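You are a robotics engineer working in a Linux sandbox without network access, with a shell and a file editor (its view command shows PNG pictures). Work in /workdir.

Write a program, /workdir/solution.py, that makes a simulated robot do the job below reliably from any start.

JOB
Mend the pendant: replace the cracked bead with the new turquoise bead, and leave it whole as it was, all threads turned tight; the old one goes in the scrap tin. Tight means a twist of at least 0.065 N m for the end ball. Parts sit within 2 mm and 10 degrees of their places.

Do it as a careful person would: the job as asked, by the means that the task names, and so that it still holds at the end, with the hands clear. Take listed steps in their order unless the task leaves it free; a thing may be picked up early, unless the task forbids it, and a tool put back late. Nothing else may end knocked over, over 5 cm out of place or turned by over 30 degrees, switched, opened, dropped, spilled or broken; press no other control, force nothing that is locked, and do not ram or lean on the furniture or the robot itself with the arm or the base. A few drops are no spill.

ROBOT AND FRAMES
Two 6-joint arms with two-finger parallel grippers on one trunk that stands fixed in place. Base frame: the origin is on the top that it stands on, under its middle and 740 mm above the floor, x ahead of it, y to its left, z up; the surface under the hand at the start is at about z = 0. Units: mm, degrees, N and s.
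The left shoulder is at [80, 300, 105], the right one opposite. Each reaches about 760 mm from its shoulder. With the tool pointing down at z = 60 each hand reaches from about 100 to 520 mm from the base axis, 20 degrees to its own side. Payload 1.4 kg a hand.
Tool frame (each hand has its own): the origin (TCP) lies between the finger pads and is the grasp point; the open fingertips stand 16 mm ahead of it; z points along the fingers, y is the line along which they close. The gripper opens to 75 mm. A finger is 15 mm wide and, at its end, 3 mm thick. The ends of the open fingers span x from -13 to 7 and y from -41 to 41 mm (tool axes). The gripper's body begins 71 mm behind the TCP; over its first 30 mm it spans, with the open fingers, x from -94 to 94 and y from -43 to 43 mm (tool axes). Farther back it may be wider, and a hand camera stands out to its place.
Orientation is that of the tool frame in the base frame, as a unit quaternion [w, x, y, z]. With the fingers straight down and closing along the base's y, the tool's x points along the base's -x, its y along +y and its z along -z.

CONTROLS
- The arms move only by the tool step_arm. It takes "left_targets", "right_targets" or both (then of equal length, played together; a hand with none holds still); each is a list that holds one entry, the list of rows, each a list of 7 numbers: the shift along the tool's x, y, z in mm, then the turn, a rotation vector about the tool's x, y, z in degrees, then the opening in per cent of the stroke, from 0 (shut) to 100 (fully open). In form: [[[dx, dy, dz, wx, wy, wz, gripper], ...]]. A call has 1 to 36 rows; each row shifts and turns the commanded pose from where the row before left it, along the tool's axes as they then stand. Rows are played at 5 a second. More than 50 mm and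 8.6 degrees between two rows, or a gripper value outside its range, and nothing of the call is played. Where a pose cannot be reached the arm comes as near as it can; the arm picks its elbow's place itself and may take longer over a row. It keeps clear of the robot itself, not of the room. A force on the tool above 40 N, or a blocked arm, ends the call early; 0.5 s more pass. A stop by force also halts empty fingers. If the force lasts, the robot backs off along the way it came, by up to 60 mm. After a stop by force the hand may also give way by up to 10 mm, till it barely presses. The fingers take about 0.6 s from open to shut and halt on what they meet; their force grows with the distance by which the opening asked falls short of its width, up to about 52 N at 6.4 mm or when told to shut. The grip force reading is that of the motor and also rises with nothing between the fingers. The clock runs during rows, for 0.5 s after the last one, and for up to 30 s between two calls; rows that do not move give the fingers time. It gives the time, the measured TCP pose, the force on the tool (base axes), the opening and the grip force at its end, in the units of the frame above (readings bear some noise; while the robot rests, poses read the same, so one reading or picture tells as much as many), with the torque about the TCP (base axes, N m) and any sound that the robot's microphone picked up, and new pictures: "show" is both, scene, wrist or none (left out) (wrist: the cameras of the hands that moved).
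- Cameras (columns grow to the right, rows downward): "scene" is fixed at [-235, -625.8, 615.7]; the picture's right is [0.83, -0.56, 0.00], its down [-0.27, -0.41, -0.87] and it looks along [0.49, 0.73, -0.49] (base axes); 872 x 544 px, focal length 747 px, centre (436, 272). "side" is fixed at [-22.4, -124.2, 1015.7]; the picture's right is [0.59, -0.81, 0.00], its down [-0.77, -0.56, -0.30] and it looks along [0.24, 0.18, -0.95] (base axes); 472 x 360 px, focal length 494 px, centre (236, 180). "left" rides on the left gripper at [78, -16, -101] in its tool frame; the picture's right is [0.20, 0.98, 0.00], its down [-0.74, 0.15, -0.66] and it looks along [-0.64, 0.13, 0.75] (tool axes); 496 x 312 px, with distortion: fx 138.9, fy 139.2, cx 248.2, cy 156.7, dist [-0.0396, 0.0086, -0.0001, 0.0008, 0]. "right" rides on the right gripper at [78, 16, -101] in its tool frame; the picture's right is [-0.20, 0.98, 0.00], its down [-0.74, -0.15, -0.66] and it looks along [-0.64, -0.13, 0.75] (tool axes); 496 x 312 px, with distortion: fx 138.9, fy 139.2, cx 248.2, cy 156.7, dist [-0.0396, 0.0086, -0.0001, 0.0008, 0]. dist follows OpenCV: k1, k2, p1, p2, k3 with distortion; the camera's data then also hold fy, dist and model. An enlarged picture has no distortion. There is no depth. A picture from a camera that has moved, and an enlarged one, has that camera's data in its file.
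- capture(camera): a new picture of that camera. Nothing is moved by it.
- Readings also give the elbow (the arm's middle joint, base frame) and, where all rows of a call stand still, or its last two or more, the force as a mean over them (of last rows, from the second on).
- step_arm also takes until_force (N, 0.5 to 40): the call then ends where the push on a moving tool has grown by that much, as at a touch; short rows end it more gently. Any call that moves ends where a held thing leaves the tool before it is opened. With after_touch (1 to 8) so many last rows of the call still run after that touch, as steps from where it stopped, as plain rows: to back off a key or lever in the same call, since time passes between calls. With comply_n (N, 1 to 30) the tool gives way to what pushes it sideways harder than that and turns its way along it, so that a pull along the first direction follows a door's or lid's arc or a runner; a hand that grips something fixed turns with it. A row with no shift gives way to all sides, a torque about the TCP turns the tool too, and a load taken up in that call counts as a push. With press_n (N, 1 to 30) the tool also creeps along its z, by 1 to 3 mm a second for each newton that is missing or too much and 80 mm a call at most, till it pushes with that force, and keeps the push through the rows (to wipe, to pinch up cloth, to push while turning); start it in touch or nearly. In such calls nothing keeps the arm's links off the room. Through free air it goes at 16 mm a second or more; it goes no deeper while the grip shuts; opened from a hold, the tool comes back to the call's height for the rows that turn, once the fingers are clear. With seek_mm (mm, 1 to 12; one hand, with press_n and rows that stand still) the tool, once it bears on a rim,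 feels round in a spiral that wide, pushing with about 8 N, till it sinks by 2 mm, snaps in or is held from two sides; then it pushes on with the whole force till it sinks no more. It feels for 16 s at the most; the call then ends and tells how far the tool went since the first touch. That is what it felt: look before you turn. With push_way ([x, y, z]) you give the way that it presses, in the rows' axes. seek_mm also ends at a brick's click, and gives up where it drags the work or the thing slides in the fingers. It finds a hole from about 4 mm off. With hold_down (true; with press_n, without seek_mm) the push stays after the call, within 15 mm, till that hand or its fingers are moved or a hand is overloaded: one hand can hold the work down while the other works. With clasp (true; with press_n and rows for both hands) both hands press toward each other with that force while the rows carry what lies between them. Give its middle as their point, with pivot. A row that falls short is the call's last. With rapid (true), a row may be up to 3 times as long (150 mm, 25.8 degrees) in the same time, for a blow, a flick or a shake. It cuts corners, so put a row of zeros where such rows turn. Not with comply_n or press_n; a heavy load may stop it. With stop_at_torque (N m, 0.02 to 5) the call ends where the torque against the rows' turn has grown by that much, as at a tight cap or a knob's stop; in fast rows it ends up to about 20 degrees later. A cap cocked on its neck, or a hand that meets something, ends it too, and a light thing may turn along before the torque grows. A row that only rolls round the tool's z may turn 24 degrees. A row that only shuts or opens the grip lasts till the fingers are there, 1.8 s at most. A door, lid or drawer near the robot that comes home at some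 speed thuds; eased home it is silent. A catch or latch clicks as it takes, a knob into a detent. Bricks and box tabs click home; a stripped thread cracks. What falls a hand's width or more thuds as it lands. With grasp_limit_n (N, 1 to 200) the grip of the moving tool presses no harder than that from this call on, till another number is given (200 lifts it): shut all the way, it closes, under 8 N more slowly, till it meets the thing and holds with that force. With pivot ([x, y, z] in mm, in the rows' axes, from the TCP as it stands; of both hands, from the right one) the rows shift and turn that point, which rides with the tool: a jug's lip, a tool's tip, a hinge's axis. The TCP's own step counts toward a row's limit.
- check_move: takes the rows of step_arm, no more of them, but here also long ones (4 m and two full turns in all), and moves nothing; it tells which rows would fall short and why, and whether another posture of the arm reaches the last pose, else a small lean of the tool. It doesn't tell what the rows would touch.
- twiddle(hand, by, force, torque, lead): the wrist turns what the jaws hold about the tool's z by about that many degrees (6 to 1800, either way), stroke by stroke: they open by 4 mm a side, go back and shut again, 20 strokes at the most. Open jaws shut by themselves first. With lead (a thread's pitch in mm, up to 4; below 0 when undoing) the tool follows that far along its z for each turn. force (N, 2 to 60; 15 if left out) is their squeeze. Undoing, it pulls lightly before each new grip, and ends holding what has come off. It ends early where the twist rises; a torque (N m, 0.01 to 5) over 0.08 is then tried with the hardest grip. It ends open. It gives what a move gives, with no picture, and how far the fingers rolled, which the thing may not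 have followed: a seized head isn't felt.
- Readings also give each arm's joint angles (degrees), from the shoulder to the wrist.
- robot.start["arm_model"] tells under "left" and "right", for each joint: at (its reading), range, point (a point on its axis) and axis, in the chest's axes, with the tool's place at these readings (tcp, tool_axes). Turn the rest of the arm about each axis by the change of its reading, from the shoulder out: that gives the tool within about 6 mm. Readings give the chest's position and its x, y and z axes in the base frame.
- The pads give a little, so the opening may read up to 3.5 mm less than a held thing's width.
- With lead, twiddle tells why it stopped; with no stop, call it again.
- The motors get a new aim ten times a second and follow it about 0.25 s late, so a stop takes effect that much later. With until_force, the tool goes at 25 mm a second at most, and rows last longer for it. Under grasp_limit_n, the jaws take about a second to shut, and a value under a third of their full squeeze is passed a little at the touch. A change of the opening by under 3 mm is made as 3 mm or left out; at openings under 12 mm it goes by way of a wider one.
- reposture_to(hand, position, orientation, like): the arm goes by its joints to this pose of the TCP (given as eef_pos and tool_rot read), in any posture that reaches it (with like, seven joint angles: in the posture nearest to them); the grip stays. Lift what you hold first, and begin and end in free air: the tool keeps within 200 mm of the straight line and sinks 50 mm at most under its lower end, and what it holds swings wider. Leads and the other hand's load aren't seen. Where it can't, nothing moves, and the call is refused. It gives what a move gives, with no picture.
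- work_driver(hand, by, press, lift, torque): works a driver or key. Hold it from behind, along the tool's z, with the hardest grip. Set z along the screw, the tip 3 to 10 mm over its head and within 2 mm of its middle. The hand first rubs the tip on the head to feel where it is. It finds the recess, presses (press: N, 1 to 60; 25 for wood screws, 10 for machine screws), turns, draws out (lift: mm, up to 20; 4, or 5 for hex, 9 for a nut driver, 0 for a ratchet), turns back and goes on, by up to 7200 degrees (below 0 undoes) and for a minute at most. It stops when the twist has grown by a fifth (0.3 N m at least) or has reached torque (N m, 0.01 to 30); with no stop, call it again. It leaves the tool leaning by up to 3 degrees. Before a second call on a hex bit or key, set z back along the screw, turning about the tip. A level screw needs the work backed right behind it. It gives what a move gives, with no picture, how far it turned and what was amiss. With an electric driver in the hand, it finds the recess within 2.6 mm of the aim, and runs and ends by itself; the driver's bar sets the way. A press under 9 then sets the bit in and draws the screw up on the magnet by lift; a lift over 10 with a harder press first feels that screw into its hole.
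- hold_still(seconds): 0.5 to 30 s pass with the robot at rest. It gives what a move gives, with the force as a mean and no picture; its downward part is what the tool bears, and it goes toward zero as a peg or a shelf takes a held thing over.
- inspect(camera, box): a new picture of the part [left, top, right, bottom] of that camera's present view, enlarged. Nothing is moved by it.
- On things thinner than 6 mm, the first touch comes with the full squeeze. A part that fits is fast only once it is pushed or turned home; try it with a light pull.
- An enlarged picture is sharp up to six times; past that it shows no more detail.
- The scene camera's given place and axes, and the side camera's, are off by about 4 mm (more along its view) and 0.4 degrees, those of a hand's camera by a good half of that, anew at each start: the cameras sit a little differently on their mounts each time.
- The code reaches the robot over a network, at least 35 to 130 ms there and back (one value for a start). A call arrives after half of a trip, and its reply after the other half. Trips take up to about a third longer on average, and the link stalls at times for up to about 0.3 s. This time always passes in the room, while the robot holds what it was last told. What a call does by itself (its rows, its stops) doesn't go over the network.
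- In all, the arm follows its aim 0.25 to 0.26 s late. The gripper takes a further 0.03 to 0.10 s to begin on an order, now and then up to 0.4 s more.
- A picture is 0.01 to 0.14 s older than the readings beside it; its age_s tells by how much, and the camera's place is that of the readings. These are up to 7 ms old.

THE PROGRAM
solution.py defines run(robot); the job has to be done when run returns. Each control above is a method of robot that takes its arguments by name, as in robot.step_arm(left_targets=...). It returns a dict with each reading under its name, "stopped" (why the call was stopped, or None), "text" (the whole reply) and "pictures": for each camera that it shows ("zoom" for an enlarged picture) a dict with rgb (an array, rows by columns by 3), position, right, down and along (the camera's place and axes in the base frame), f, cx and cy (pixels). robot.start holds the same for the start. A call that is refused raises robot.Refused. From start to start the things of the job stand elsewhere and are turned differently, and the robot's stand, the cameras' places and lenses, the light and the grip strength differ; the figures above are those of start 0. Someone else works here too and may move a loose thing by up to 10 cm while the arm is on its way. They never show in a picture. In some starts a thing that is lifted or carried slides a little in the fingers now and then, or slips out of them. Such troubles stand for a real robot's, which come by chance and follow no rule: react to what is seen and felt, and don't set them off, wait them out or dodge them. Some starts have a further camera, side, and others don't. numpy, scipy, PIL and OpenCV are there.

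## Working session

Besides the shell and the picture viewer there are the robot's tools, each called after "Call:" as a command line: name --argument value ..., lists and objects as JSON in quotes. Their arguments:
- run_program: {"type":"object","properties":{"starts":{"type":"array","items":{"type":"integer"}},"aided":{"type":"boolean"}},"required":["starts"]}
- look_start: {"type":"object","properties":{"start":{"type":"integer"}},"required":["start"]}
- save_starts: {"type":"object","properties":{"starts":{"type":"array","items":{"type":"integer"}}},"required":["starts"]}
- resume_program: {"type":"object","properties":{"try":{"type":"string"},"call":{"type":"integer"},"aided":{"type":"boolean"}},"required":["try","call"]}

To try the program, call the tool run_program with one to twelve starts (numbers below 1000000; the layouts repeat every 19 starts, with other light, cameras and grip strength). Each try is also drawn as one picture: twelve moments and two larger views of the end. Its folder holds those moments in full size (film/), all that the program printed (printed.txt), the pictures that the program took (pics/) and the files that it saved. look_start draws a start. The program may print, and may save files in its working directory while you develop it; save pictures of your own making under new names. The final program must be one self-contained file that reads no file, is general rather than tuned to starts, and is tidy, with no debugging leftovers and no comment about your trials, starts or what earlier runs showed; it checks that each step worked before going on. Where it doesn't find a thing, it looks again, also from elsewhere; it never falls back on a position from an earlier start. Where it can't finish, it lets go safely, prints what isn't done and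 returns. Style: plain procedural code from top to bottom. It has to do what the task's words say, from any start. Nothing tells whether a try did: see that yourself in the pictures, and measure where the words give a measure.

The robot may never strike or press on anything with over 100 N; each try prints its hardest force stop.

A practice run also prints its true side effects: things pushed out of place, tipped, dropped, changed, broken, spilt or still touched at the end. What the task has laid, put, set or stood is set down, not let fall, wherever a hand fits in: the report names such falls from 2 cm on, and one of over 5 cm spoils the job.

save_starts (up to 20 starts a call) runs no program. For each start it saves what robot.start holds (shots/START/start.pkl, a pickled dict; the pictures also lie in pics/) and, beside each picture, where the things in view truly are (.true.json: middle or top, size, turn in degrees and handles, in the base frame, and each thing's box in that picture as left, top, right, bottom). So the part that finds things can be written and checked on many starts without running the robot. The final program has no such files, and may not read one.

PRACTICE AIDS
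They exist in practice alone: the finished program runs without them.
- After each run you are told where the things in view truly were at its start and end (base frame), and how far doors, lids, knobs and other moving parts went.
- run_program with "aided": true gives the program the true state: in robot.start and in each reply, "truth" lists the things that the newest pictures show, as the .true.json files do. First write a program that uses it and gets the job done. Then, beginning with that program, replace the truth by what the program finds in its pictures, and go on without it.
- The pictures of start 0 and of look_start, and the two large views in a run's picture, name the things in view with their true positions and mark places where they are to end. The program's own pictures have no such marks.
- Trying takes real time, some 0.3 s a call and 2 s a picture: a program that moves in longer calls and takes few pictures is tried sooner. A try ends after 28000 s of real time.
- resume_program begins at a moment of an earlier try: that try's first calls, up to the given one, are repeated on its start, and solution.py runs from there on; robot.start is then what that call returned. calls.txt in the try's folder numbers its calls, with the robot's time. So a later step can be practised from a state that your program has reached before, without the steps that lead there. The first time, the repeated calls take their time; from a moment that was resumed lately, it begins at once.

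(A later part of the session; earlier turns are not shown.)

```bash
cd /workdir && tail -42 runs/016_start2/moves.txt | cut -c1-230
```

```text
178.3 stroke<<module> 36 p [143.94  63.69 138.36] aim-p [-2.09 -1.99  2.25] slack [ 0.64 -0.46 -0.11 -0.16  0.08 -0.45] j6 -64 F[0.5, -0.3, 0.9] Tz0.01 gap25.7 g0.1  ["left joints allow a turn about the tool's z of: [50.0, -200.0]
180.9 stroke<<module> 10 p [144.11  63.16 138.49] aim-p [-2.53 -0.27  2.06] slack [ 0.73 -0.42 -0.05  0.15  0.2   0.05] j6 -88 F[-0.1, -0.6, -0.2] Tz-0.01 gap25.7 g0.0  ["left joints allow a turn about the tool's z of: [20.0, -220
181.9 line_to<<module> 2 p [141.21  62.89 135.59] aim-p [-2.46 -2.28  0.96] slack [ 0.62 -0.2  -0.05 -0.39 -0.03  0.41] j6 -88 F[0.5, -0.4, 0.7] Tz-0.03 gap25.7 g0.0  ["left joints allow a turn about the tool's z of: [20.0, -220.0
183.1 settle_at<<module> 1 p [141.55  63.05 135.85] aim-p [-0.36 -4.78  3.22] slack [ 0.25  0.12 -0.84 -0.31 -0.01  0.33] j6 -88 F[-0.4, 0.6, -0.4] Tz-0.02 gap25.7 g0.0  ["left joints allow a turn about the tool's z of: [20.0, -22
184.1 settle_at<<module> 1 p [142.03  61.18 138.  ] aim-p [ 0.04 -4.72  1.84] slack [ 0.19  0.44 -0.8  -0.3   0.06  0.3 ] j6 -88 F[-0.1, 0.8, 0.4] Tz0.0 gap25.7 g0.2  ["left joints allow a turn about the tool's z of: [20.0, -220.0
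185.8 set_fingers<<module><_run_code 2 p [142.09  60.72 138.59] aim-p [-0.02 -4.26  1.25] slack [ 0.24  0.44 -0.66 -0.32  0.13  0.3 ] j6 -88 F[-0.3, 0.5, 0.0] Tz0.01 gap12.8 g22.1  ["left joints allow a turn about the tool's z of:
193.7 stroke<<module> 36 p [143.01  62.13 135.92] aim-p [0.74 1.12 1.95] slack [-0.03 -0.35 -0.18  0.39  0.43  0.64] j6 68 F[1.2, -0.9, 0.7] Tz-0.02 gap12.6 g21.3  ["left joints allow a turn about the tool's z of: [200.0, -40.0]"]
196.2 stroke<<module> 10 p [143.3   62.2  135.91] aim-p [-0.18  2.35  1.9 ] slack [ 0.08 -0.4  -0.15  0.72  0.47  0.75] j6 92 F[0.0, -0.3, -0.3] Tz-0.01 gap12.4 g21.1  ["left joints allow a turn about the tool's z of: [220.0, -20.
197.2 line_to<<module> 2 p [142.87  62.71 136.26] aim-p [0.21 1.13 6.53] slack [ 0.08 -0.33 -1.25  1.4   0.38  0.33] j6 92 F[-0.6, -0.2, -4.0] Tz-0.05 gap12.4 g20.9  ["left joints allow a turn about the tool's z of: [220.0, -20.0]
198.3 line_to<<module> 2 p [143.59  61.95 136.08] aim-p [ 1.61 -1.61  2.23] slack [ 0.27 -0.32 -0.32 -0.25  0.62  0.32] j6 92 F[-1.2, -0.7, -2.2] Tz-0.01 gap12.4 g21.3  ["left joints allow a turn about the tool's z of: [220.0, -20
199.1 relax<<module><_run_code 1 p [143.59  61.95 136.08] aim-p [ 1.46 -1.25  2.48] slack [-0.08 -0.31 -0.29 -0.17  0.1   0.04] j6 92 F[-0.7, 0.3, -0.8] Tz0.0 gap12.4 g20.4  ["left joints allow a turn about the tool's z of: [220.0
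200.3 set_fingers<<module><_run_code 2 p [144.64  62.03 136.33] aim-p [ 0.41 -1.33  2.23] slack [ 0.13 -0.31 -0.24 -0.15  0.1   0.09] j6 92 F[-0.7, -0.4, 0.2] Tz0.05 gap26.5 g0.0  ["left joints allow a turn about the tool's z of: 
208.2 stroke<<module> 36 p [144.66  63.78 138.27] aim-p [-2.82 -1.75  2.62] slack [ 0.93 -0.28 -0.3   0.11  0.32 -0.02] j6 -64 F[0.3, -0.1, -1.1] Tz0.02 gap26.5 g0.0  ["left joints allow a turn about the tool's z of: [50.0, -200.0
210.8 stroke<<module> 10 p [143.5   63.38 138.4 ] aim-p [-1.94 -0.13  2.42] slack [ 0.69 -0.28 -0.24  0.32  0.35  0.17] j6 -88 F[0.1, -0.5, 0.2] Tz0.05 gap26.5 g0.1  ["left joints allow a turn about the tool's z of: [20.0, -220.0]
211.8 line_to<<module> 2 p [143.52  63.37 135.87] aim-p [-2.93 -4.24 -0.38] slack [ 1.06  0.73 -0.52 -0.25  0.36  0.8 ] j6 -88 F[0.6, -0.3, 0.4] Tz-0.03 gap26.5 g0.1  ["left joints allow a turn about the tool's z of: [20.0, -220.0
212.9 settle_at<<module> 1 p [141.82  62.19 136.58] aim-p [-2.58 -5.05  0.32] slack [ 0.93  0.95 -0.89 -0.06  0.27  0.66] j6 -88 F[0.1, 0.9, -0.6] Tz0.01 gap26.5 g0.1  ["left joints allow a turn about the tool's z of: [20.0, -220.
213.7 settle_at<<module> 1 p [141.88  62.38 136.11] aim-p [ 0.51 -5.32  1.5 ] slack [ 0.23  1.11 -1.32  0.14  0.24  0.24] j6 -88 F[-0.3, 0.8, -0.5] Tz0.03 gap26.5 g0.1  ["left joints allow a turn about the tool's z of: [20.0, -220
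214.5 settle_at<<module> 1 p [142.87  61.29 137.24] aim-p [ 0.14 -5.19  1.55] slack [ 0.29  1.14 -1.36  0.25  0.2   0.19] j6 -88 F[-0.8, 0.6, -0.1] Tz-0.02 gap26.5 g0.0  ["left joints allow a turn about the tool's z of: [20.0, -22
216.3 set_fingers<<module><_run_code 2 p [142.94  60.53 137.27] aim-p [ 0.06 -4.43  1.52] slack [ 0.29  0.67 -0.93 -0.05  0.22  0.19] j6 -88 F[0.1, 1.3, 0.5] Tz0.01 gap13.0 g17.8  ["left joints allow a turn about the tool's z of: 
224.2 stroke<<module> 36 p [141.81  61.78 134.42] aim-p [1.66 1.11 3.64] slack [-0.05 -0.49 -0.48  0.52  0.65  0.39] j6 68 F[0.0, -0.5, 0.5] Tz0.01 gap12.2 g22.2  ["left joints allow a turn about the tool's z of: [200.0, -40.0]"]
226.8 stroke<<module> 10 p [142.1   61.89 134.82] aim-p [0.75 2.27 3.19] slack [ 0.27 -0.59 -0.37  0.8   1.02  1.  ] j6 91 F[-0.4, -1.0, -1.3] Tz0.0 gap12.2 g21.8  ["left joints allow a turn about the tool's z of: [220.0, -20.0]"]
227.8 line_to<<module> 2 p [141.86  62.14 135.18] aim-p [-1.02  1.44  7.05] slack [ 0.35 -0.47 -1.27  1.58  0.46  0.43] j6 91 F[-0.6, -1.5, -4.5] Tz0.02 gap12.2 g22.0  ["left joints allow a turn about the tool's z of: [220.0, -20.
228.9 line_to<<module> 2 p [142.34  61.51 134.86] aim-p [ 0.06 -0.51  2.95] slack [ 0.43 -0.47 -0.35  0.18  0.57  0.53] j6 91 F[0.6, -1.3, 0.7] Tz-0.03 gap12.2 g21.9  ["left joints allow a turn about the tool's z of: [220.0, -20.0
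229.7 relax<<module><_run_code 1 p [142.62  61.3  134.65] aim-p [ 0.46 -0.07  2.54] slack [ 0.25 -0.29 -0.41  0.3   0.5   0.31] j6 91 F[-0.9, -1.8, 1.6] Tz0.03 gap12.2 g22.5  ["left joints allow a turn about the tool's z of: [220.
230.8 set_fingers<<module><_run_code 2 p [142.85  61.46 134.91] aim-p [ 0.23 -0.24  2.28] slack [ 0.25 -0.26 -0.36  0.24  0.41  0.31] j6 91 F[0.1, -1.1, 0.4] Tz0.03 gap26.3 g0.1  ["left joints allow a turn about the tool's z of: [
238.7 stroke<<module> 36 p [144.93  63.8  138.12] aim-p [-3.   -2.    2.84] slack [ 0.91 -0.44 -0.23 -0.02  0.21 -0.11] j6 -64 F[0.6, 0.5, -0.2] Tz0.03 gap26.3 g0.1  ["left joints allow a turn about the tool's z of: [50.0, -200.0]
241.3 stroke<<module> 10 p [144.25  63.59 138.3 ] aim-p [-2.59 -0.61  2.6 ] slack [ 0.76 -0.38 -0.21  0.26  0.22 -0.14] j6 -88 F[-1.4, -1.1, 1.0] Tz0.04 gap26.3 g0.0  ["left joints allow a turn about the tool's z of: [20.0, -220.0
242.3 line_to<<module> 2 p [141.78  62.96 135.26] aim-p [-2.83 -3.16  1.47] slack [ 0.78  0.02 -0.35 -0.25  0.03  0.48] j6 -88 F[0.1, -1.2, -0.3] Tz0.0 gap26.3 g0.1  ["left joints allow a turn about the tool's z of: [20.0, -220.0]
243.4 settle_at<<module> 1 p [142.21  62.94 135.61] aim-p [-0.51 -3.92  3.58] slack [ 0.31  0.24 -1.02  0.1   0.08  0.33] j6 -88 F[-0.1, 0.1, -0.1] Tz-0.01 gap26.3 g0.1  ["left joints allow a turn about the tool's z of: [20.0, -22
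244.2 settle_at<<module> 1 p [142.08  61.28 138.8 ] aim-p [-0.23 -3.85  2.27] slack [ 0.41  0.46 -0.88  0.06  0.33  0.07] j6 -88 F[-0.2, 1.5, 0.1] Tz0.02 gap26.3 g0.1  ["left joints allow a turn about the tool's z of: [20.0, -220.
245.0 settle_at<<module> 1 p [142.85  60.02 138.94] aim-p [-0.8  -1.92 -1.22] slack [ 0.51  0.65 -0.24  0.02  0.4  -0.13] j6 -88 F[0.2, 0.8, 0.4] Tz-0.01 gap26.3 g0.0  ["left joints allow a turn about the tool's z of: [20.0, -220.
245.8 settle_at<<module> 1 p [142.55  61.66 137.07] aim-p [-1.02 -1.81 -0.89] slack [ 0.62  0.77 -0.41  0.21  0.48  0.06] j6 -88 F[0.0, 0.2, 0.1] Tz0.01 gap26.3 g0.0  ["left joints allow a turn about the tool's z of: [20.0, -220.0
246.6 settle_at<<module> 1 p [142.59  61.39 137.66] aim-p [-1.21 -1.99 -0.68] slack [ 0.72  0.87 -0.54  0.23  0.57  0.61] j6 -88 F[0.2, -0.3, -0.3] Tz-0.03 gap26.3 g0.2  ["left joints allow a turn about the tool's z of: [20.0, -22
248.2 set_fingers<<module><_run_code 2 p [142.66  60.97 137.49] aim-p [-1.28 -1.56 -0.51] slack [ 0.72  0.87 -0.58  0.37  0.56  0.61] j6 -88 F[0.3, -0.2, 1.1] Tz0.02 gap13.1 g17.2  ["left joints allow a turn about the tool's z of:
256.0 stroke<<module> 36 p [142.74  61.9  134.75] aim-p [1.08 0.81 3.85] slack [ 0.14 -0.86 -0.21  0.28  0.78  1.02] j6 68 F[-0.6, -2.2, -0.1] Tz0.01 gap13.0 g21.8  ["left joints allow a turn about the tool's z of: [200.0, -40.0]"
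258.6 stroke<<module> 10 p [142.77  61.78 135.44] aim-p [0.54 2.2  3.09] slack [ 0.13 -0.56 -0.33  0.76  0.73  0.85] j6 92 F[-0.4, -1.9, -0.5] Tz-0.04 gap13.0 g22.4  ["left joints allow a turn about the tool's z of: [220.0, -20.0]
259.6 line_to<<module> 2 p [142.71  62.33 135.71] aim-p [-0.53  1.23  7.13] slack [ 0.35 -0.47 -1.3   1.51  0.58  0.45] j6 92 F[-0.7, -1.8, -4.0] Tz-0.04 gap13.0 g22.2  ["left joints allow a turn about the tool's z of: [220.0, -20
260.7 line_to<<module> 2 p [143.29  61.39 135.59] aim-p [ 0.37 -0.92  2.93] slack [ 0.58 -0.47 -0.39  0.07  0.82  0.55] j6 92 F[0.9, -1.0, -0.3] Tz0.04 gap13.0 g23.1  ["left joints allow a turn about the tool's z of: [220.0, -20.0
261.5 relax<<module><_run_code 1 p [143.16  61.39 135.67] aim-p [ 0.85 -0.5   2.26] slack [ 0.14 -0.28 -0.33  0.1   0.38  0.31] j6 91 F[0.6, -0.6, 0.5] Tz0.01 gap13.0 g22.3  ["left joints allow a turn about the tool's z of: [220.0
262.7 set_fingers<<module><_run_code 2 p [144.82  62.13 135.41] aim-p [-0.81 -1.24  2.52] slack [ 0.64 -0.28 -0.41  0.13  0.5   0.31] j6 91 F[0.1, 0.0, 0.3] Tz0.01 gap25.9 g0.1  ["left joints allow a turn about the tool's z of: [2
270.5 stroke<<module> 36 p [143.65  63.94 138.44] aim-p [-2.97 -2.94  3.13] slack [ 0.87 -0.19 -0.56  0.06  0.14  0.12] j6 -64 F[-0.4, -1.5, 0.3] Tz-0.04 gap25.9 g0.1  ["left joints allow a turn about the tool's z of: [50.0, -200.
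273.1 stroke<<module> 10 p [144.29  64.17 138.96] aim-p [-3.87 -2.02  2.56] slack [ 1.14 -0.13 -0.42  0.21  0.27  0.24] j6 -89 F[-0.4, -1.3, -0.1] Tz0.02 gap25.9 g0.0  ["left joints allow a turn about the tool's z of: [20.0, -220.
```

```bash
cd /workdir && cat build.sh && ls . src runs && cat src/a_head.py src/b_arm.py
```

```text
cat src/[a-f]_*.py $@ > solution.py; python -c "import solution"
.:
build.sh
cal.py
cal2.py
dbg.py
dev.py
exp.py
fm.py
geo.py
kin.py
kin2.py
last.sh
lib.py
mont.py
pics
runs
shots
solution.py
src
start0
t1.py
t2.py
t3.py
t4.py
t5.py
tmp
vis.py
vis2.py

runs:
002_start11
002_start3
003_start0
004_start2
005_start2
006_start2
007_start2
008_start10
008_start12
008_start2
008_start6
008_start9
009_start0
009_start1
009_start3
009_start5
009_start7
009_start8
010_start0
010_start3
011_start0
011_start19
012_start3
012_start4
013_start1
013_start3
014_start1
014_start11
014_start3
015_start2
015_start4
016_start2

src:
a_head.py
b_arm.py
c_find.py
d_measure.py
e_plan.py
f_act.py
"""Mend the bead pendant: swap the cracked bead for the new one and screw the end ball back on.

Lengths are in mm and angles in degrees.  The arm's readings are some degrees off, so the
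program measures the joints' offsets with the hand camera and plans in true coordinates.
"""
from collections import namedtuple
from types import SimpleNamespace

import cv2
import numpy as np
from scipy.ndimage import gaussian_filter1d
from scipy.optimize import least_squares
from scipy.spatial.transform import Rotation

UP = np.array([0.0, 0.0, 1.0])
JOINTS = [0, 1, 3, 4, 5, 6]

# A part is a sphere with flats `half` from its centre; on the pin its centre is at height `seat`.
Part = namedtuple("Part", "name colour radius half seat")
ONYX = Part("onyx bead", "dark", 8.7, 7.5, 65.6)
SPACER = Part("spacer bead", "silver", 7.0, 6.0, 79.0)
CRACKED = Part("cracked bead", "green", 11.4, 9.5, 94.5)
NEW = Part("turquoise bead", "green", 11.4, 9.5, 94.5)
AMBER = Part("amber bead", "amber", 9.35, 8.0, 112.0)
BALL = Part("end ball", "silver", 6.9, 5.7, 125.7)
PIN_TOP = 125.0
TRAY_FLOOR = 6.0
TIN_FLOOR = 4.0


class Unfinished(Exception):
    """A step failed and cannot be made good."""


# ---------------------------------------------------------------- geometry

def unit(v):
    return v / np.linalg.norm(v, axis=-1, keepdims=True)


def length(v):
    return np.linalg.norm(v, axis=-1)


def rotation(vector):
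    return Rotation.from_rotvec(np.radians(vector)).as_matrix()


def rotation_vector(matrix):
    return np.degrees(Rotation.from_matrix(matrix).as_rotvec())


def turned(matrix, vector):
    return np.einsum("...ij,...j->...i", matrix, vector)


def grid(*ranges):
    return np.stack(np.meshgrid(*ranges, indexing="ij"), axis=-1).reshape(-1, len(ranges)).astype(float)


def ring(radius, height=0.0, count=12):
    angles = np.arange(count) * 2 * np.pi / count
    return np.stack([radius * np.cos(angles), radius * np.sin(angles), np.full(count, height)], axis=1)


def frame(half_x, half_y, height, count=5):
    """Points along a level rectangle."""
    steps = np.linspace(-1, 1, count)
    return np.vstack([grid(steps * half_x, [-half_y, half_y], [height]),
                      grid([-half_x, half_x], steps[1:-1] * half_y, [height])])


def placed(points, places):
    """A thing's own points in the base frame, for places given as x, y and turn."""
    x, y, turn = np.moveaxis(places, -1, 0)[..., None]
    cos, sin = np.cos(np.radians(turn)), np.sin(np.radians(turn))
    return np.stack([x + cos * points[:, 0] - sin * points[:, 1], y + sin * points[:, 0] + cos * points[:, 1],
                     0 * x + points[:, 2]], axis=-1)


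def above(place, height):
    return np.array([place[0], place[1], height])


# ---------------------------------------------------------------- the arm

BACKLASH = np.array([0.12, 0.03, 0.0, 0.0, 0.03, 0.12])


def make_arm(robot, side):
    model = robot.start["arm_model"][side]
    chest = UP * robot.start["chest position"][2]
    sign = 1 if side == "right" else -1
    along = unit(np.array([-0.6432, -sign * 0.1330, 0.7541]))
    down = unit(np.cross(along, [-sign * 0.2026, 0.9793, 0.0]))
    arm = SimpleNamespace(
        robot=robot, side=side, at=np.array(model["at"])[JOINTS], limits=np.array(model["range"])[JOINTS],
        axes=unit(np.array(model["axis"])[JOINTS]), points=np.array(model["point"])[JOINTS] + chest,
        tcp=model["tcp"] + chest, tool=Rotation.from_matrix(np.array(model["tool_axes"]).T).as_matrix(),
        lens=np.array([78.2, sign * 16.1, -100.2]), lens_axes=np.stack([np.cross(down, along), down, along], 1),
        offset=np.zeros(6), mount=np.zeros(6), backlash=BACKLASH, friction=np.full(6, 0.25), slack=np.zeros(6),
        motors=None, lag=np.zeros(6), opening=100.0, gains=None, sightings=[], tips=[], held=None, hold=None)
    take_readings(arm, robot.start)
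    return arm


def forward(arm, joints):
    """Tool position, tool axes and Jacobian at these joint angles (one set or many)."""
    steps = rotation(((joints - arm.at)[..., None] * arm.axes).reshape(-1, 3)).reshape(*joints.shape, 3, 3)
    turn, shift, axes, points = np.eye(3) + 0 * steps[..., 0, :, :], 0.0, [], []
    for k in range(6):
        axes.append(turn @ arm.axes[k])
        points.append(turn @ arm.points[k] + shift)
        turn = turn @ steps[..., k, :, :]
        shift = points[-1] - turn @ arm.points[k]
    position = turn @ arm.tcp + shift
    jacobian = np.concatenate([np.radians(np.cross(axes, position - np.array(points))), axes], axis=-1)
    return position, turn @ arm.tool, np.moveaxis(jacobian, 0, -1)


def inverse(arm, position, axes, joints):
    """True joint angles for a pose, and by how many degrees the joints' limits make the tool miss it."""
    low, high = arm.limits.T + arm.offset + [[1.5], [-1.5]]
    weight = np.array([1.0, 1.0, 1.0, 0.3, 0.3, 0.3])
    joints = np.clip(joints, low, high)
    for _ in range(40):
        now, now_axes, jacobian = forward(arm, joints)
        error = np.r_[position - now, rotation_vector(axes @ now_axes.T)]
        free = np.ones(6)
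        for _ in range(2):
            system = jacobian * weight[:, None] * free
            step = np.linalg.solve(system.T @ system + 1e-3 * np.eye(6), system.T @ (error * weight))
            free[((joints <= low) & (step < 0)) | ((joints >= high) & (step > 0))] = 0
        if np.abs(step).max() < 0.002:
            break
        joints = np.clip(joints + step * min(1.0, 15 / np.abs(step).max()), low, high)
    return joints, length(error)


def take_readings(arm, reply, passed=()):
    """Keep the reply's readings.

    The rounded motor angles are sharpened by the tool's pose.  Each joint lags its motor by its
    backlash, to a side that follows from the angles passed on the way.
    """
    joints = np.array(reply[arm.side + "_joint angles"])[JOINTS]
    position, axes, jacobian = forward(arm, joints)
    turn = rotation_vector(Rotation.from_quat(np.roll(reply[arm.side + "_tool_rot"], -1)).as_matrix() @ axes.T)
    system = np.vstack([jacobian[:3] / 0.12, jacobian[3:] / 0.06, np.eye(6) / 0.04])
    misfit = np.r_[(reply[arm.side + "_eef_pos"] - position) / 0.12, turn / 0.06, np.zeros(6)]
    motors = joints + np.linalg.lstsq(system, misfit, rcond=None)[0]
    if arm.motors is not None:
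        way = [arm.motors] + [np.where(np.abs(angles - motors) < 0.5, motors, angles) for angles in passed] + [motors]
        for step in np.diff(way, axis=0):
            arm.lag = np.clip(arm.lag + step / np.maximum(arm.backlash, 0.08), -1, 1)
    arm.motors, arm.joints = motors, motors - arm.backlash * arm.lag
    arm.gap = reply[arm.side + "_finger_gap"]
    arm.reply = reply


def tool_pose(arm):
    return forward(arm, arm.joints + arm.offset)[:2]


def bearing(arm, point):
    """The direction from the arm's foot to a point."""
    return np.degrees(np.arctan2(point[1] - arm.points[0][1], point[0] - arm.points[0][0]))


def hand_axes(arm, point, roll=0.0, lean=0.0):
    """Tool axes over a point: fingers down and leaning away from the arm's foot, then turned clockwise."""
    return rotation(UP * (bearing(arm, point) - roll)) @ rotation([0, -lean, 0]) @ np.diag([-1.0, 1.0, -1.0])


def play_aims(arm, aims, passed=(), **options):
    """Step the command from the first of these motor angles through the others.  Gives the reason for a stop."""
    positions, axes, _ = forward(arm, np.array(aims))
    backs = axes[:-1].swapaxes(1, 2)
    rows = np.c_[turned(backs, np.diff(positions, axis=0)), rotation_vector(backs @ axes[1:]),
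                 np.full(len(backs), arm.opening)]
    reply = arm.robot.step_arm(**{arm.side + "_targets": [rows.tolist()]}, **options)
    take_readings(arm, reply, () if reply["stopped"] else passed)
    arm.slack = (arm.motors if reply["stopped"] else aims[-1]) - arm.joints
    return reply["stopped"]


def follow(arm, path, lead=1.0, **options):
    """Run through true joint angles, leading each joint by its friction and backlash."""
    play = arm.friction + arm.backlash
    joints, slack = arm.joints, arm.slack
    for first in range(0, len(path), 36):
        targets, aims = np.array(path[first:first + 36]) - arm.offset, [joints + slack]
        for target in targets:
            step = target - joints
            led = np.clip(slack + lead * step * np.clip(np.abs(step) * 60, 0, 10), -play, play)
            joints, slack = target, np.where(step * (led - slack) > 0, led, slack)
            aims.append(joints + slack)
        stopped = play_aims(arm, aims, targets, **options)
        if stopped:
            return stopped
    return None


def relax(arm):
    """Take back any push beyond what the joints' friction holds."""
    held = np.clip(arm.joints + arm.slack, arm.motors - arm.friction / 2, arm.motors + arm.friction / 2)
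    play_aims(arm, [arm.joints + arm.slack, held])


def eased(count):
    """Shares of a way for so many rows, starting and ending gently."""
    time = np.arange(1, count + 1) / count
    return time - 0.6 * np.sin(2 * np.pi * time) / (2 * np.pi)


def joint_path(arm, poses):
    joints, path = arm.joints + arm.offset, []
    for position, axes in poses:
        joints, _ = inverse(arm, position, axes, joints)
        path.append(joints)
    return path


def line_to(arm, position, axes, pace=12.0, **options):
    """Move in a straight line, by about `pace` mm a row."""
    start, start_axes = tool_pose(arm)
    turn = rotation_vector(axes @ start_axes.T)
    count = int(max(length(position - start) / pace, length(turn) / 4)) + 2
    poses = [(start + share * (position - start), rotation(turn * share) @ start_axes) for share in eased(count)]
    return follow(arm, joint_path(arm, poses), **options)


def settle_at(arm, position, axes, within=0.6):
    """Correct what friction has left.  The joints stick and slip, so it may take several tries."""
    for _ in range(14):
        miss = tool_pose(arm)[0] - position
        if length(miss * [1, 1, 0.7]) < within:
            break
        follow(arm, joint_path(arm, [(position, axes)]), lead=0.1 * (length(miss) > 1.0))
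    return length(tool_pose(arm)[0] - position)


def measure_friction(arm):
    """Rock every joint in free air: what it loses at a reversal is twice its friction."""
    rock, lost = np.array([2.0, -2.0, 2.0, -2.0, 3.0, 4.0]), []
    for sign in (1, -1, 1, -1, 1, -1):
        before = arm.motors
        play_aims(arm, [before + sign * rock * share for share in [0, *eased(5)]])
        lost.append(np.abs(rock) - np.abs(arm.motors - before))
    arm.friction = np.clip(0.42 * np.mean(lost[1:], axis=0), 0.05, 1.2)
    arm.slack = -np.sign(rock) * (arm.friction + arm.backlash)


def set_fingers(arm, gap, **options):
    arm.opening = float(np.clip(gap / 0.75, 0, 100))
    return play_aims(arm, [arm.joints + arm.slack] * 3, **options)
```

```bash
cd /workdir && cat src/c_find.py src/d_measure.py
```

```text
# ---------------------------------------------------------------- finding things by their colours

def fixed_picture(data):
    return SimpleNamespace(
        rgb=data["rgb"], f=data["f"], centre=np.array([data["cx"], data["cy"]]), position=np.array(data["position"]),
        axes=np.array([data["right"], data["down"], data["along"]]).T, gains=None, layers={})


def project(picture, points):
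    local = (points - picture.position) @ picture.axes
    return picture.centre + picture.f * local[..., :2] / np.maximum(local[..., 2:], 1e-3)


def rays(picture, pixels):
    return unit(np.insert((pixels - picture.centre) / picture.f, 2, 1.0, axis=-1)) @ picture.axes.T


def in_picture(picture, pixels, margin=0.0):
    return ((pixels >= margin) & (pixels < np.array(picture.rgb.shape[1::-1]) - margin)).all(axis=-1)


def pick(image, pixels):
    pixels = np.clip(pixels, 0, np.array(image.shape[1::-1]) - 1).astype(int)
    return image[pixels[..., 1], pixels[..., 0]]


def wood_gains(picture):
    """Colour gains that give the table top a standard brown, whatever the light and the camera."""
    pixels = project(picture, grid(np.arange(60, 500, 4), np.arange(-300, 300, 4), [0]))
    colours = pick(picture.rgb, pixels[in_picture(picture, pixels)]) + 1.0
    warmth = np.log(colours[:, 0] / colours[:, 2])
    colours, warmth = colours[colours[:, 1] > 45], warmth[colours[:, 1] > 45]
    low, high = np.percentile(warmth, [50, 88])
    return np.array([140.0, 114.0, 96.0]) / np.median(colours[(warmth >= low) & (warmth <= high)], axis=0)


def ramp(values, start, end):
    return np.clip((values - start) / (end - start), 0, 1)


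def colour_layers(picture):
    """For each colour name, how much each pixel has it, from 0 to 1."""
    if not picture.layers:
        gains = wood_gains(picture) if picture.gains is None else picture.gains
        red, green, blue = cv2.split(np.log(cv2.GaussianBlur(picture.rgb * gains, (0, 0), 0.7) + 6))
        light = np.exp(np.maximum(red, green))
        redness, blueness = red - green, blue - green
        lit = ramp(light, 35, 55)
        picture.layers = {
            "dark": ramp(light, 95, 60),
            "amber": ramp(blueness, -0.5, -0.75) * ramp(redness, 0.15, 0.3),
            "green": ramp(redness, -0.15, -0.35) * ramp(blueness, 0.2, 0.1) * lit,
            "red": ramp(redness, 0.45, 0.65) * ramp(blueness, -0.6, -0.4),
            "slate": ramp(redness - blueness, 0.05, -0.08) * ramp(blueness, -0.02, 0.04) * lit,
            "pale": ramp(redness, 0.16, 0.09) * ramp(redness, -0.15, -0.05) * ramp(light, 90, 120),
            "tan": ramp(redness + blueness, 0.005, -0.06) * ramp(redness, -0.15, -0.05) * ramp(light, 80, 110),
            "silver": ramp(redness - blueness, 0.3, 0.2) * ramp(redness, -0.2, -0.1),
            "wood": (ramp(redness, 0.09, 0.15) * ramp(redness, 0.45, 0.35) * ramp(blueness, -0.42, -0.32) * lit),
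        }
    return picture.layers


def on_leaflet(across, up):
    """Points of the leaflet's leaning face, measured from the middle of its lower edge."""
    points = grid(across, up)
    return np.stack([points[:, 0], 0.485 * points[:, 1], 0.875 * points[:, 1]], axis=1)


# A pattern lists a thing's colours: the colour, its weight, and the points of the thing that have it.
LEAFLET = [("dark", 0.5, on_leaflet([115, 185], [40, 65, 90])),
           ("dark", 0.5, np.vstack([on_leaflet([-172, -128], [163]), on_leaflet([20, 75], [36]),
                                    on_leaflet([-13], [265]), on_leaflet([-50], [215])])),
           ("pale", 1.0, np.vstack([on_leaflet([-195, -105, -80, -20, 10, 90], [70, 100, 200, 230]),
                                    on_leaflet([60, 120, 180], [295]), on_leaflet([120, 190], [215, 14])])),
           ("amber", 0.5, np.vstack([on_leaflet([-117], [131]), on_leaflet([-153], [80])])),
           ("green", 0.3, np.vstack([on_leaflet([-153], [28]), on_leaflet([184], [265]), on_leaflet([48], [98])])),
           ("wood", 0.6, grid(np.linspace(-200, 200, 9), [-14], [0]))]
TRAY = [("tan", 1.0, np.vstack([frame(66, 56, 11, 7), frame(55, 45, TRAY_FLOOR), frame(30, 25, TRAY_FLOOR, 3)])),
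        ("tan", -1.0, np.vstack([frame(75, 65, 7, 7), frame(88, 78, 0)]))]
TIN = [("red", 1.0, np.vstack([ring(20, 8), ring(36, 8), ring(43, 12, 24)])),
       ("red", -1.0, np.vstack([ring(53, 12, 24), ring(62, 8, 24)]))]


def pendant_pattern(stack):
    beads = [(part.colour, 1.0, ring(0.8 * part.radius, part.seat, 8)) for part in stack if part.colour != "silver"]
    base = [("slate", 1.0, np.vstack([ring(28, 14), ring(35, 14)])), ("slate", -1.0, ring(62, 8))]
    return [(colour, weight / (len(beads) + 1), points) for colour, weight, points in beads + base]


def part_pattern(part):
    height = part.half + TRAY_FLOOR / 2
    return [(part.colour, 1.0, np.vstack([ring(share * part.radius, height, 8) for share in (0.4, 0.8)])),
            (part.colour, -1.0, ring(1.9 * part.radius, height))]


def hidden(job, picture, points):
    """Which points lie behind the leaflet or the pendant's beads, seen from this camera."""
    out = np.zeros(points.shape[:-1], bool)
    if job.leaflet is not None:
        axes = rotation([0, 0, job.leaflet[2]]) @ rotation([-29.0, 0, 0])
        eye, local = (picture.position - above(job.leaflet, 0)) @ axes, (points - above(job.leaflet, 0)) @ axes
        share = eye[1] / (eye[1] - local[..., 1] + 1e-6)
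        across, _, up = np.moveaxis(eye + share[..., None] * (local - eye), -1, 0)
        out |= (share > 0) & (share < 1.01) & (np.abs(across) < 225) & (up > -5) & (up < 320)
    return out


def pattern_score(job, pictures, pattern, places):
    """How well the pictures show the pattern at each place: about 1 at best."""
    score = np.zeros(len(places))
    for colour, weight, points in pattern:
        points, total, seen = placed(points, places), 0.0, 0.0
        for picture in pictures:
            pixels = project(picture, points)
            shown = in_picture(picture, pixels) * 1.0
            if pattern is not LEAFLET:
                shown *= ~hidden(job, picture, points)
            if colour not in ("dark", "silver"):
                shown *= 1 - pick(colour_layers(picture)["dark"], pixels) * (1 - pick(colour_layers(picture)[colour], pixels))
            total = total + (pick(colour_layers(picture)[colour], pixels) * shown).sum(axis=1)
            seen = seen + shown.sum(axis=1)
        doubt = 0.12 * points.shape[1]
        score += weight * (total + doubt * (weight < 0) * 0.5) / (seen + doubt)
    return score


def search(job, pictures, pattern, around, reach, step, turns=(0.0,), allowed=None):
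    """The place (x, y, turn) within reach that shows the pattern best, and its score."""
    span = np.arange(-reach, reach + 1, step)
    places = grid(around[0] + span, around[1] + span, turns)
    places = places[length(places[:, :2] - around[:2]) <= reach]
    if allowed:
        places = places[allowed(places)]
    spacing = np.array([step, step, turns[1] - turns[0] if len(turns) > 1 else 0.0])
    nudges = np.unique(grid(*[[-1, 0, 1]] * 3) * spacing, axis=0)
    for keep in (200, 40, 8, 1):
        scores = np.concatenate([pattern_score(job, pictures, pattern, some)
                                 for some in np.array_split(places, len(places) // 20000 + 1)])
        best, nudges = places[np.argsort(-scores)[:keep]], nudges / 2
        places = (best[:, None] + nudges).reshape(-1, 3)
    return best[0], scores.max()


# ---------------------------------------------------------------- measuring with the hand camera

def lens_pose(arm, joints, offset, mount):
    position, axes, _ = forward(arm, joints + offset)
    return position + axes @ (arm.lens + mount[:3]), axes @ rotation(mount[3:]) @ arm.lens_axes


def place_picture(arm, picture):
    """Give a hand picture the camera's place as it is best known now."""
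    picture.position, picture.axes = lens_pose(arm, picture.motors - arm.backlash * picture.lag, arm.offset, arm.mount)
    return picture


def hand_picture(arm, point=None, zoom=1.0, nominal=False):
    """The whole view, or an enlarged part round a point."""
    raw = arm.robot.start["pictures"][arm.side]
    size = np.array(raw["rgb"].shape[1::-1])
    box, corner = np.ceil(size / zoom), np.zeros(2)
    if point is not None:
        position, axes = lens_pose(arm, arm.joints, arm.offset, arm.mount * (not nominal))
        local = (point - position) @ axes
        slope = local[:2] / local[2]
        pixel = [raw["cx"], raw["cy"]] + raw["f"] * slope * (1 + raw["dist"][0] * (slope @ slope))
        corner = np.clip(np.round(pixel - box / 2), 0, size - box)
    reply = arm.robot.inspect(camera=arm.side, box=np.r_[corner, corner + box].astype(int).tolist())
    picture = fixed_picture(reply["pictures"]["zoom"])
    picture.motors, picture.lag, picture.gains = arm.motors, arm.lag, arm.gains
    return place_picture(arm, picture)


def behind_fingers(arm, picture, points):
    position, axes = tool_pose(arm)
    way = picture.position + (points - picture.position)[:, None] * np.linspace(0.3, 1.03, 150)[:, None]
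    x, y, z = np.moveaxis((way - position) @ axes, -1, 0)
    y = np.abs(y) - arm.gap / 2
    return ((z < 17.5) & (x < 8.5) & (y > -0.8) & (y < 4.5 + 0.3 * (16 - z))).any(axis=1)


def outlines(arm, picture, parts, centres, blocks):
    """The spheres' outline points that the camera sees freely, and for each the number of its part."""
    circle = ring(1.0, count=120)
    spheres = [(centre, part.radius) for centre, part in zip(centres, parts)] + list(blocks)
    points, numbers = [], []
    for number, (part, centre) in enumerate(zip(parts, centres)):
        sight = unit(centre - picture.position)
        across = unit(np.cross(sight, picture.axes[:, 1]))
        sine = part.radius / length(centre - picture.position)
        rim = centre + part.radius * (circle @ [across, np.cross(sight, across), sight] * np.sqrt(1 - sine ** 2)
                                      - sight * sine)
        free = (np.abs(rim[:, 2] - centre[2]) < part.half - 0.7) & ~behind_fingers(arm, picture, rim)
        for other, radius in spheres:
            if length(other - picture.position) < length(centre - picture.position):
                free &= length(np.cross(unit(rim - picture.position), other - picture.position)) > radius + 0.6
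        free &= in_picture(picture, project(picture, rim), 8)
        points.append(rim[free])
        numbers += [number] * free.sum()
    return np.vstack(points), np.array(numbers, int)


def nearest_edges(image, pixels, normals, reach):
    """The strongest colour edge along each normal, and its strength."""
    steps = np.arange(-reach, reach + 0.01, 0.25)
    profiles = 0
    for aside in (-1.5, 0, 1.5):
        where = pixels[:, None] + steps[:, None] * normals[:, None] + aside * normals[:, None, ::-1] * [1, -1] - 0.5
        profiles = profiles + cv2.remap(image, where.astype(np.float32), None, cv2.INTER_LINEAR,
                                        borderMode=cv2.BORDER_REPLICATE) / 3
    slopes = 4 * length(gaussian_filter1d(profiles, 2.5, axis=1, order=1, mode="nearest"))
    peak = np.argmax(slopes * np.exp(-0.8 * (steps / reach) ** 2), axis=1).clip(1, len(steps) - 2)
    before, at, after = (slopes[np.arange(len(peak)), peak + k] for k in (-1, 0, 1))
    shift = steps[peak] + 0.25 * np.clip((before - after) / (2 * np.minimum(before - 2 * at + after, -1e-6)), -1, 1)
    return pixels + shift[:, None] * normals, at


def best_shift(picture, parts, centres, points, numbers, spread):
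    """The shift, within the spread across and along the line of sight, that lays the outlines on edges."""
    image = cv2.GaussianBlur(picture.rgb.astype(np.float32), (0, 0), 1.5)
    slope = (cv2.Sobel(image, -1, 1, 0) + 1j * cv2.Sobel(image, -1, 0, 1)) / 8
    grain = (slope ** 2).sum(axis=2)
    grain /= np.abs(grain) + 4
    sight = unit(centres.mean(axis=0) - picture.position)
    across = unit(np.cross(sight, picture.axes[:, 1]))
    span = np.arange(-spread[0], spread[0] + 0.1, 0.35)
    shifts = grid(span, span, np.arange(-spread[1], spread[1] + 0.1, 4.0)) @ [across, np.cross(sight, across), sight]
    normals = unit(project(picture, points) - project(picture, centres[numbers])) @ [1, 1j]
    scores = (pick(grain, project(picture, points[::2] + shifts[:, None])) * np.conj(normals[::2]) ** 2).real.mean(1)
    inner = (0.75 * points + 0.25 * centres[numbers])
    for number in set(numbers):
        tint = pick(colour_layers(picture)[parts[number].colour],
                    project(picture, inner[numbers == number][::4] + shifts[:, None]))
        scores += 0.4 * tint.mean(axis=1) * np.mean(numbers == number)
    return shifts[np.argmax(scores)]


def measure(arm, parts, middle, spread=(4.0, 4.0), blocks=(), picture=None):
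    """Fit the outlines of one part, or of parts on the pin, whose mean centre is near `middle`.

    Gives that centre, the parts' axis and how much of the outlines lies on edges; None where they aren't there.
    """
    heights = np.array([part.seat for part in parts])
    heights, axis = (heights - heights.mean())[:, None], UP
    radii = np.array([part.radius for part in parts])
    picture = picture or hand_picture(arm, middle, 6.0)
    points, numbers = outlines(arm, picture, parts, middle + heights * axis, blocks)
    if len(points) < 25:
        return None
    middle = middle + best_shift(picture, parts, middle + heights * axis, points, numbers, spread)
    image = cv2.GaussianBlur(picture.rgb.astype(np.float32), (0, 0), 0.7)
    for reach in (1.5 if len(parts) > 2 else 0.8, 0.8, 0.6, 0.4, 0.4):
        points, numbers = outlines(arm, picture, parts, middle + heights * axis, blocks)
        if len(points) < 25:
            return None
        pixels = project(picture, points)
        normals = unit(pixels - project(picture, middle + heights[numbers] * axis))
        edges, strength = nearest_edges(image, pixels, normals,
                                        max(2.0, reach * picture.f / length(middle - picture.position)))
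        sights, trust = rays(picture, edges), np.minimum(strength / 6, 1)

        def gaps(x):
            centres = x[:3] + heights[numbers] * unit(np.r_[x[3:], 1.0])
            return length(np.cross(sights, centres - picture.position)) - radii[numbers]

        x = least_squares(lambda x: np.r_[gaps(x) * trust, x[3:] * (0.3 if len(parts) > 2 else 30)],
                          np.r_[middle, axis[:2] / axis[2]], loss="cauchy", f_scale=reach / 6).x
        middle, axis = x[:3], unit(np.r_[x[3:], 1.0])
    inner = project(picture, 0.7 * points + 0.3 * (middle + heights[numbers] * axis))
    tint = np.mean([pick(colour_layers(picture)[parts[number].colour], pixel) for number, pixel in zip(numbers, inner)])
    match = np.mean((np.abs(gaps(x)) < 0.9 * length(middle - picture.position) / picture.f) & (strength > 1.5))
    DEBUG(picture, parts, points, edges, match, tint)
    if match < 0.45 or tint < 0.3:
        return None
    return SimpleNamespace(middle=middle, axis=axis, match=match, picture=picture, count=len(points))


def find_fingertips(arm, pictures):
    """Where the camera sees the open fingers' tips.  They are dark in every picture; the background isn't."""
    picture = place_picture(arm, pictures[-1])
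    light = np.max([cv2.GaussianBlur(each.rgb.mean(axis=2), (0, 0), 1) for each in pictures], axis=0)
    position, axes = tool_pose(arm)
    for side in (-1, 1):
        tip = np.array([5.5, side * 39.6, 16.0])
        left, top = np.maximum(project(picture, position + axes @ tip).astype(int) - 35, 0)
        patch = light[top:top + 80, left:left + 70]
        dark = patch < (np.percentile(patch, 8) + np.median(patch[:15])) / 2
        count, labels = cv2.connectedComponents(dark.astype(np.uint8))
        rows, columns = np.nonzero(labels == 1 + np.argmax(np.bincount(labels[-1], minlength=count + 1)[1:]))
        columns = columns[rows < rows.min(initial=80) + 5]
        if 30 < len(columns) < 90 and rows.min() > 0:
            pixel = np.array([left + columns.mean() + 0.5, top + rows.min()])
            arm.tips.append((tip, rays(picture, pixel) @ picture.axes))


def calibrate(job, arm):
    """Fit the joints' offsets, the camera's mount and the things' places to all that the hand has seen."""
    sightings = arm.sightings[:6] + arm.sightings[6:][-24:]
    marks = sorted({each.mark for each in sightings})
    which = [marks.index(each.mark) for each in sightings]
    motors, lags, seen, axes, heights, depth_error, axis_error = (
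        np.array([getattr(each, name) for each in sightings])
        for name in ("motors", "lag", "seen", "axis", "height", "depth_error", "axis_error"))
    tools = forward(arm, motors)[0]
    side_error = 0.4 + 0.003 * length(tools - tools[-1])
    side_error[-1] = 0.15

    def misfit(x):
        lenses, lens_axes = lens_pose(arm, motors - x[12:18] * lags, x[:6], x[6:12])
        miss = turned(lens_axes.swapaxes(1, 2), np.c_[x[18:].reshape(-1, 2)[which], heights] - lenses) - seen
        depth = (miss * unit(seen)).sum(axis=1, keepdims=True)
        lens, turn = arm.lens + x[6:9], rotation(x[9:12]) @ arm.lens_axes
        return np.concatenate(
            [((miss - depth * unit(seen)) / side_error[:, None]).ravel(), depth[:, 0] / depth_error,
             (np.degrees(turned(lens_axes, axes)[:, :2]) / axis_error[:, None]).ravel(),
             *[np.cross(turn @ sight, tip - lens) / 0.15 for tip, sight in arm.tips],
             x[:6] / 3.0, x[6:9] / 1.5, x[9:12] / 0.3, (x[12:18] - BACKLASH) / 0.06,
             (x[18:20] - job.first_sight) / 12.0])

    places = np.array([job.marks[mark] for mark in marks])
    x = least_squares(misfit, np.r_[arm.offset, arm.mount, arm.backlash, places.ravel()], loss="soft_l1", f_scale=2).x
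    aim = arm.joints + arm.slack
    arm.offset, arm.mount, arm.backlash = x[:6], x[6:12], x[12:18]
    arm.joints = arm.motors - arm.backlash * arm.lag
    arm.slack = aim - arm.joints
    for mark, place in zip(marks, x[18:].reshape(-1, 2)):
        job.marks[mark] = place


def note_sighting(job, arm, mark, parts, fit, height):
    """Calibrate anew with one more view of a thing whose centre is at a known height."""
    picture = fit.picture
    seen = (fit.middle - picture.position) @ picture.axes
    size = sum(part.radius for part in parts if part.colour != "silver") + 4.0
    arm.sightings.append(SimpleNamespace(
        mark=mark, motors=picture.motors, lag=picture.lag, seen=seen, axis=fit.axis @ picture.axes, height=height,
        depth_error=0.8 + (length(seen) / 150) ** 2 * 200 / size ** 2, axis_error={3: 2.0, 4: 1.0, 5: 0.7}.get(len(parts), 1e3)))
    calibrate(job, arm)
```

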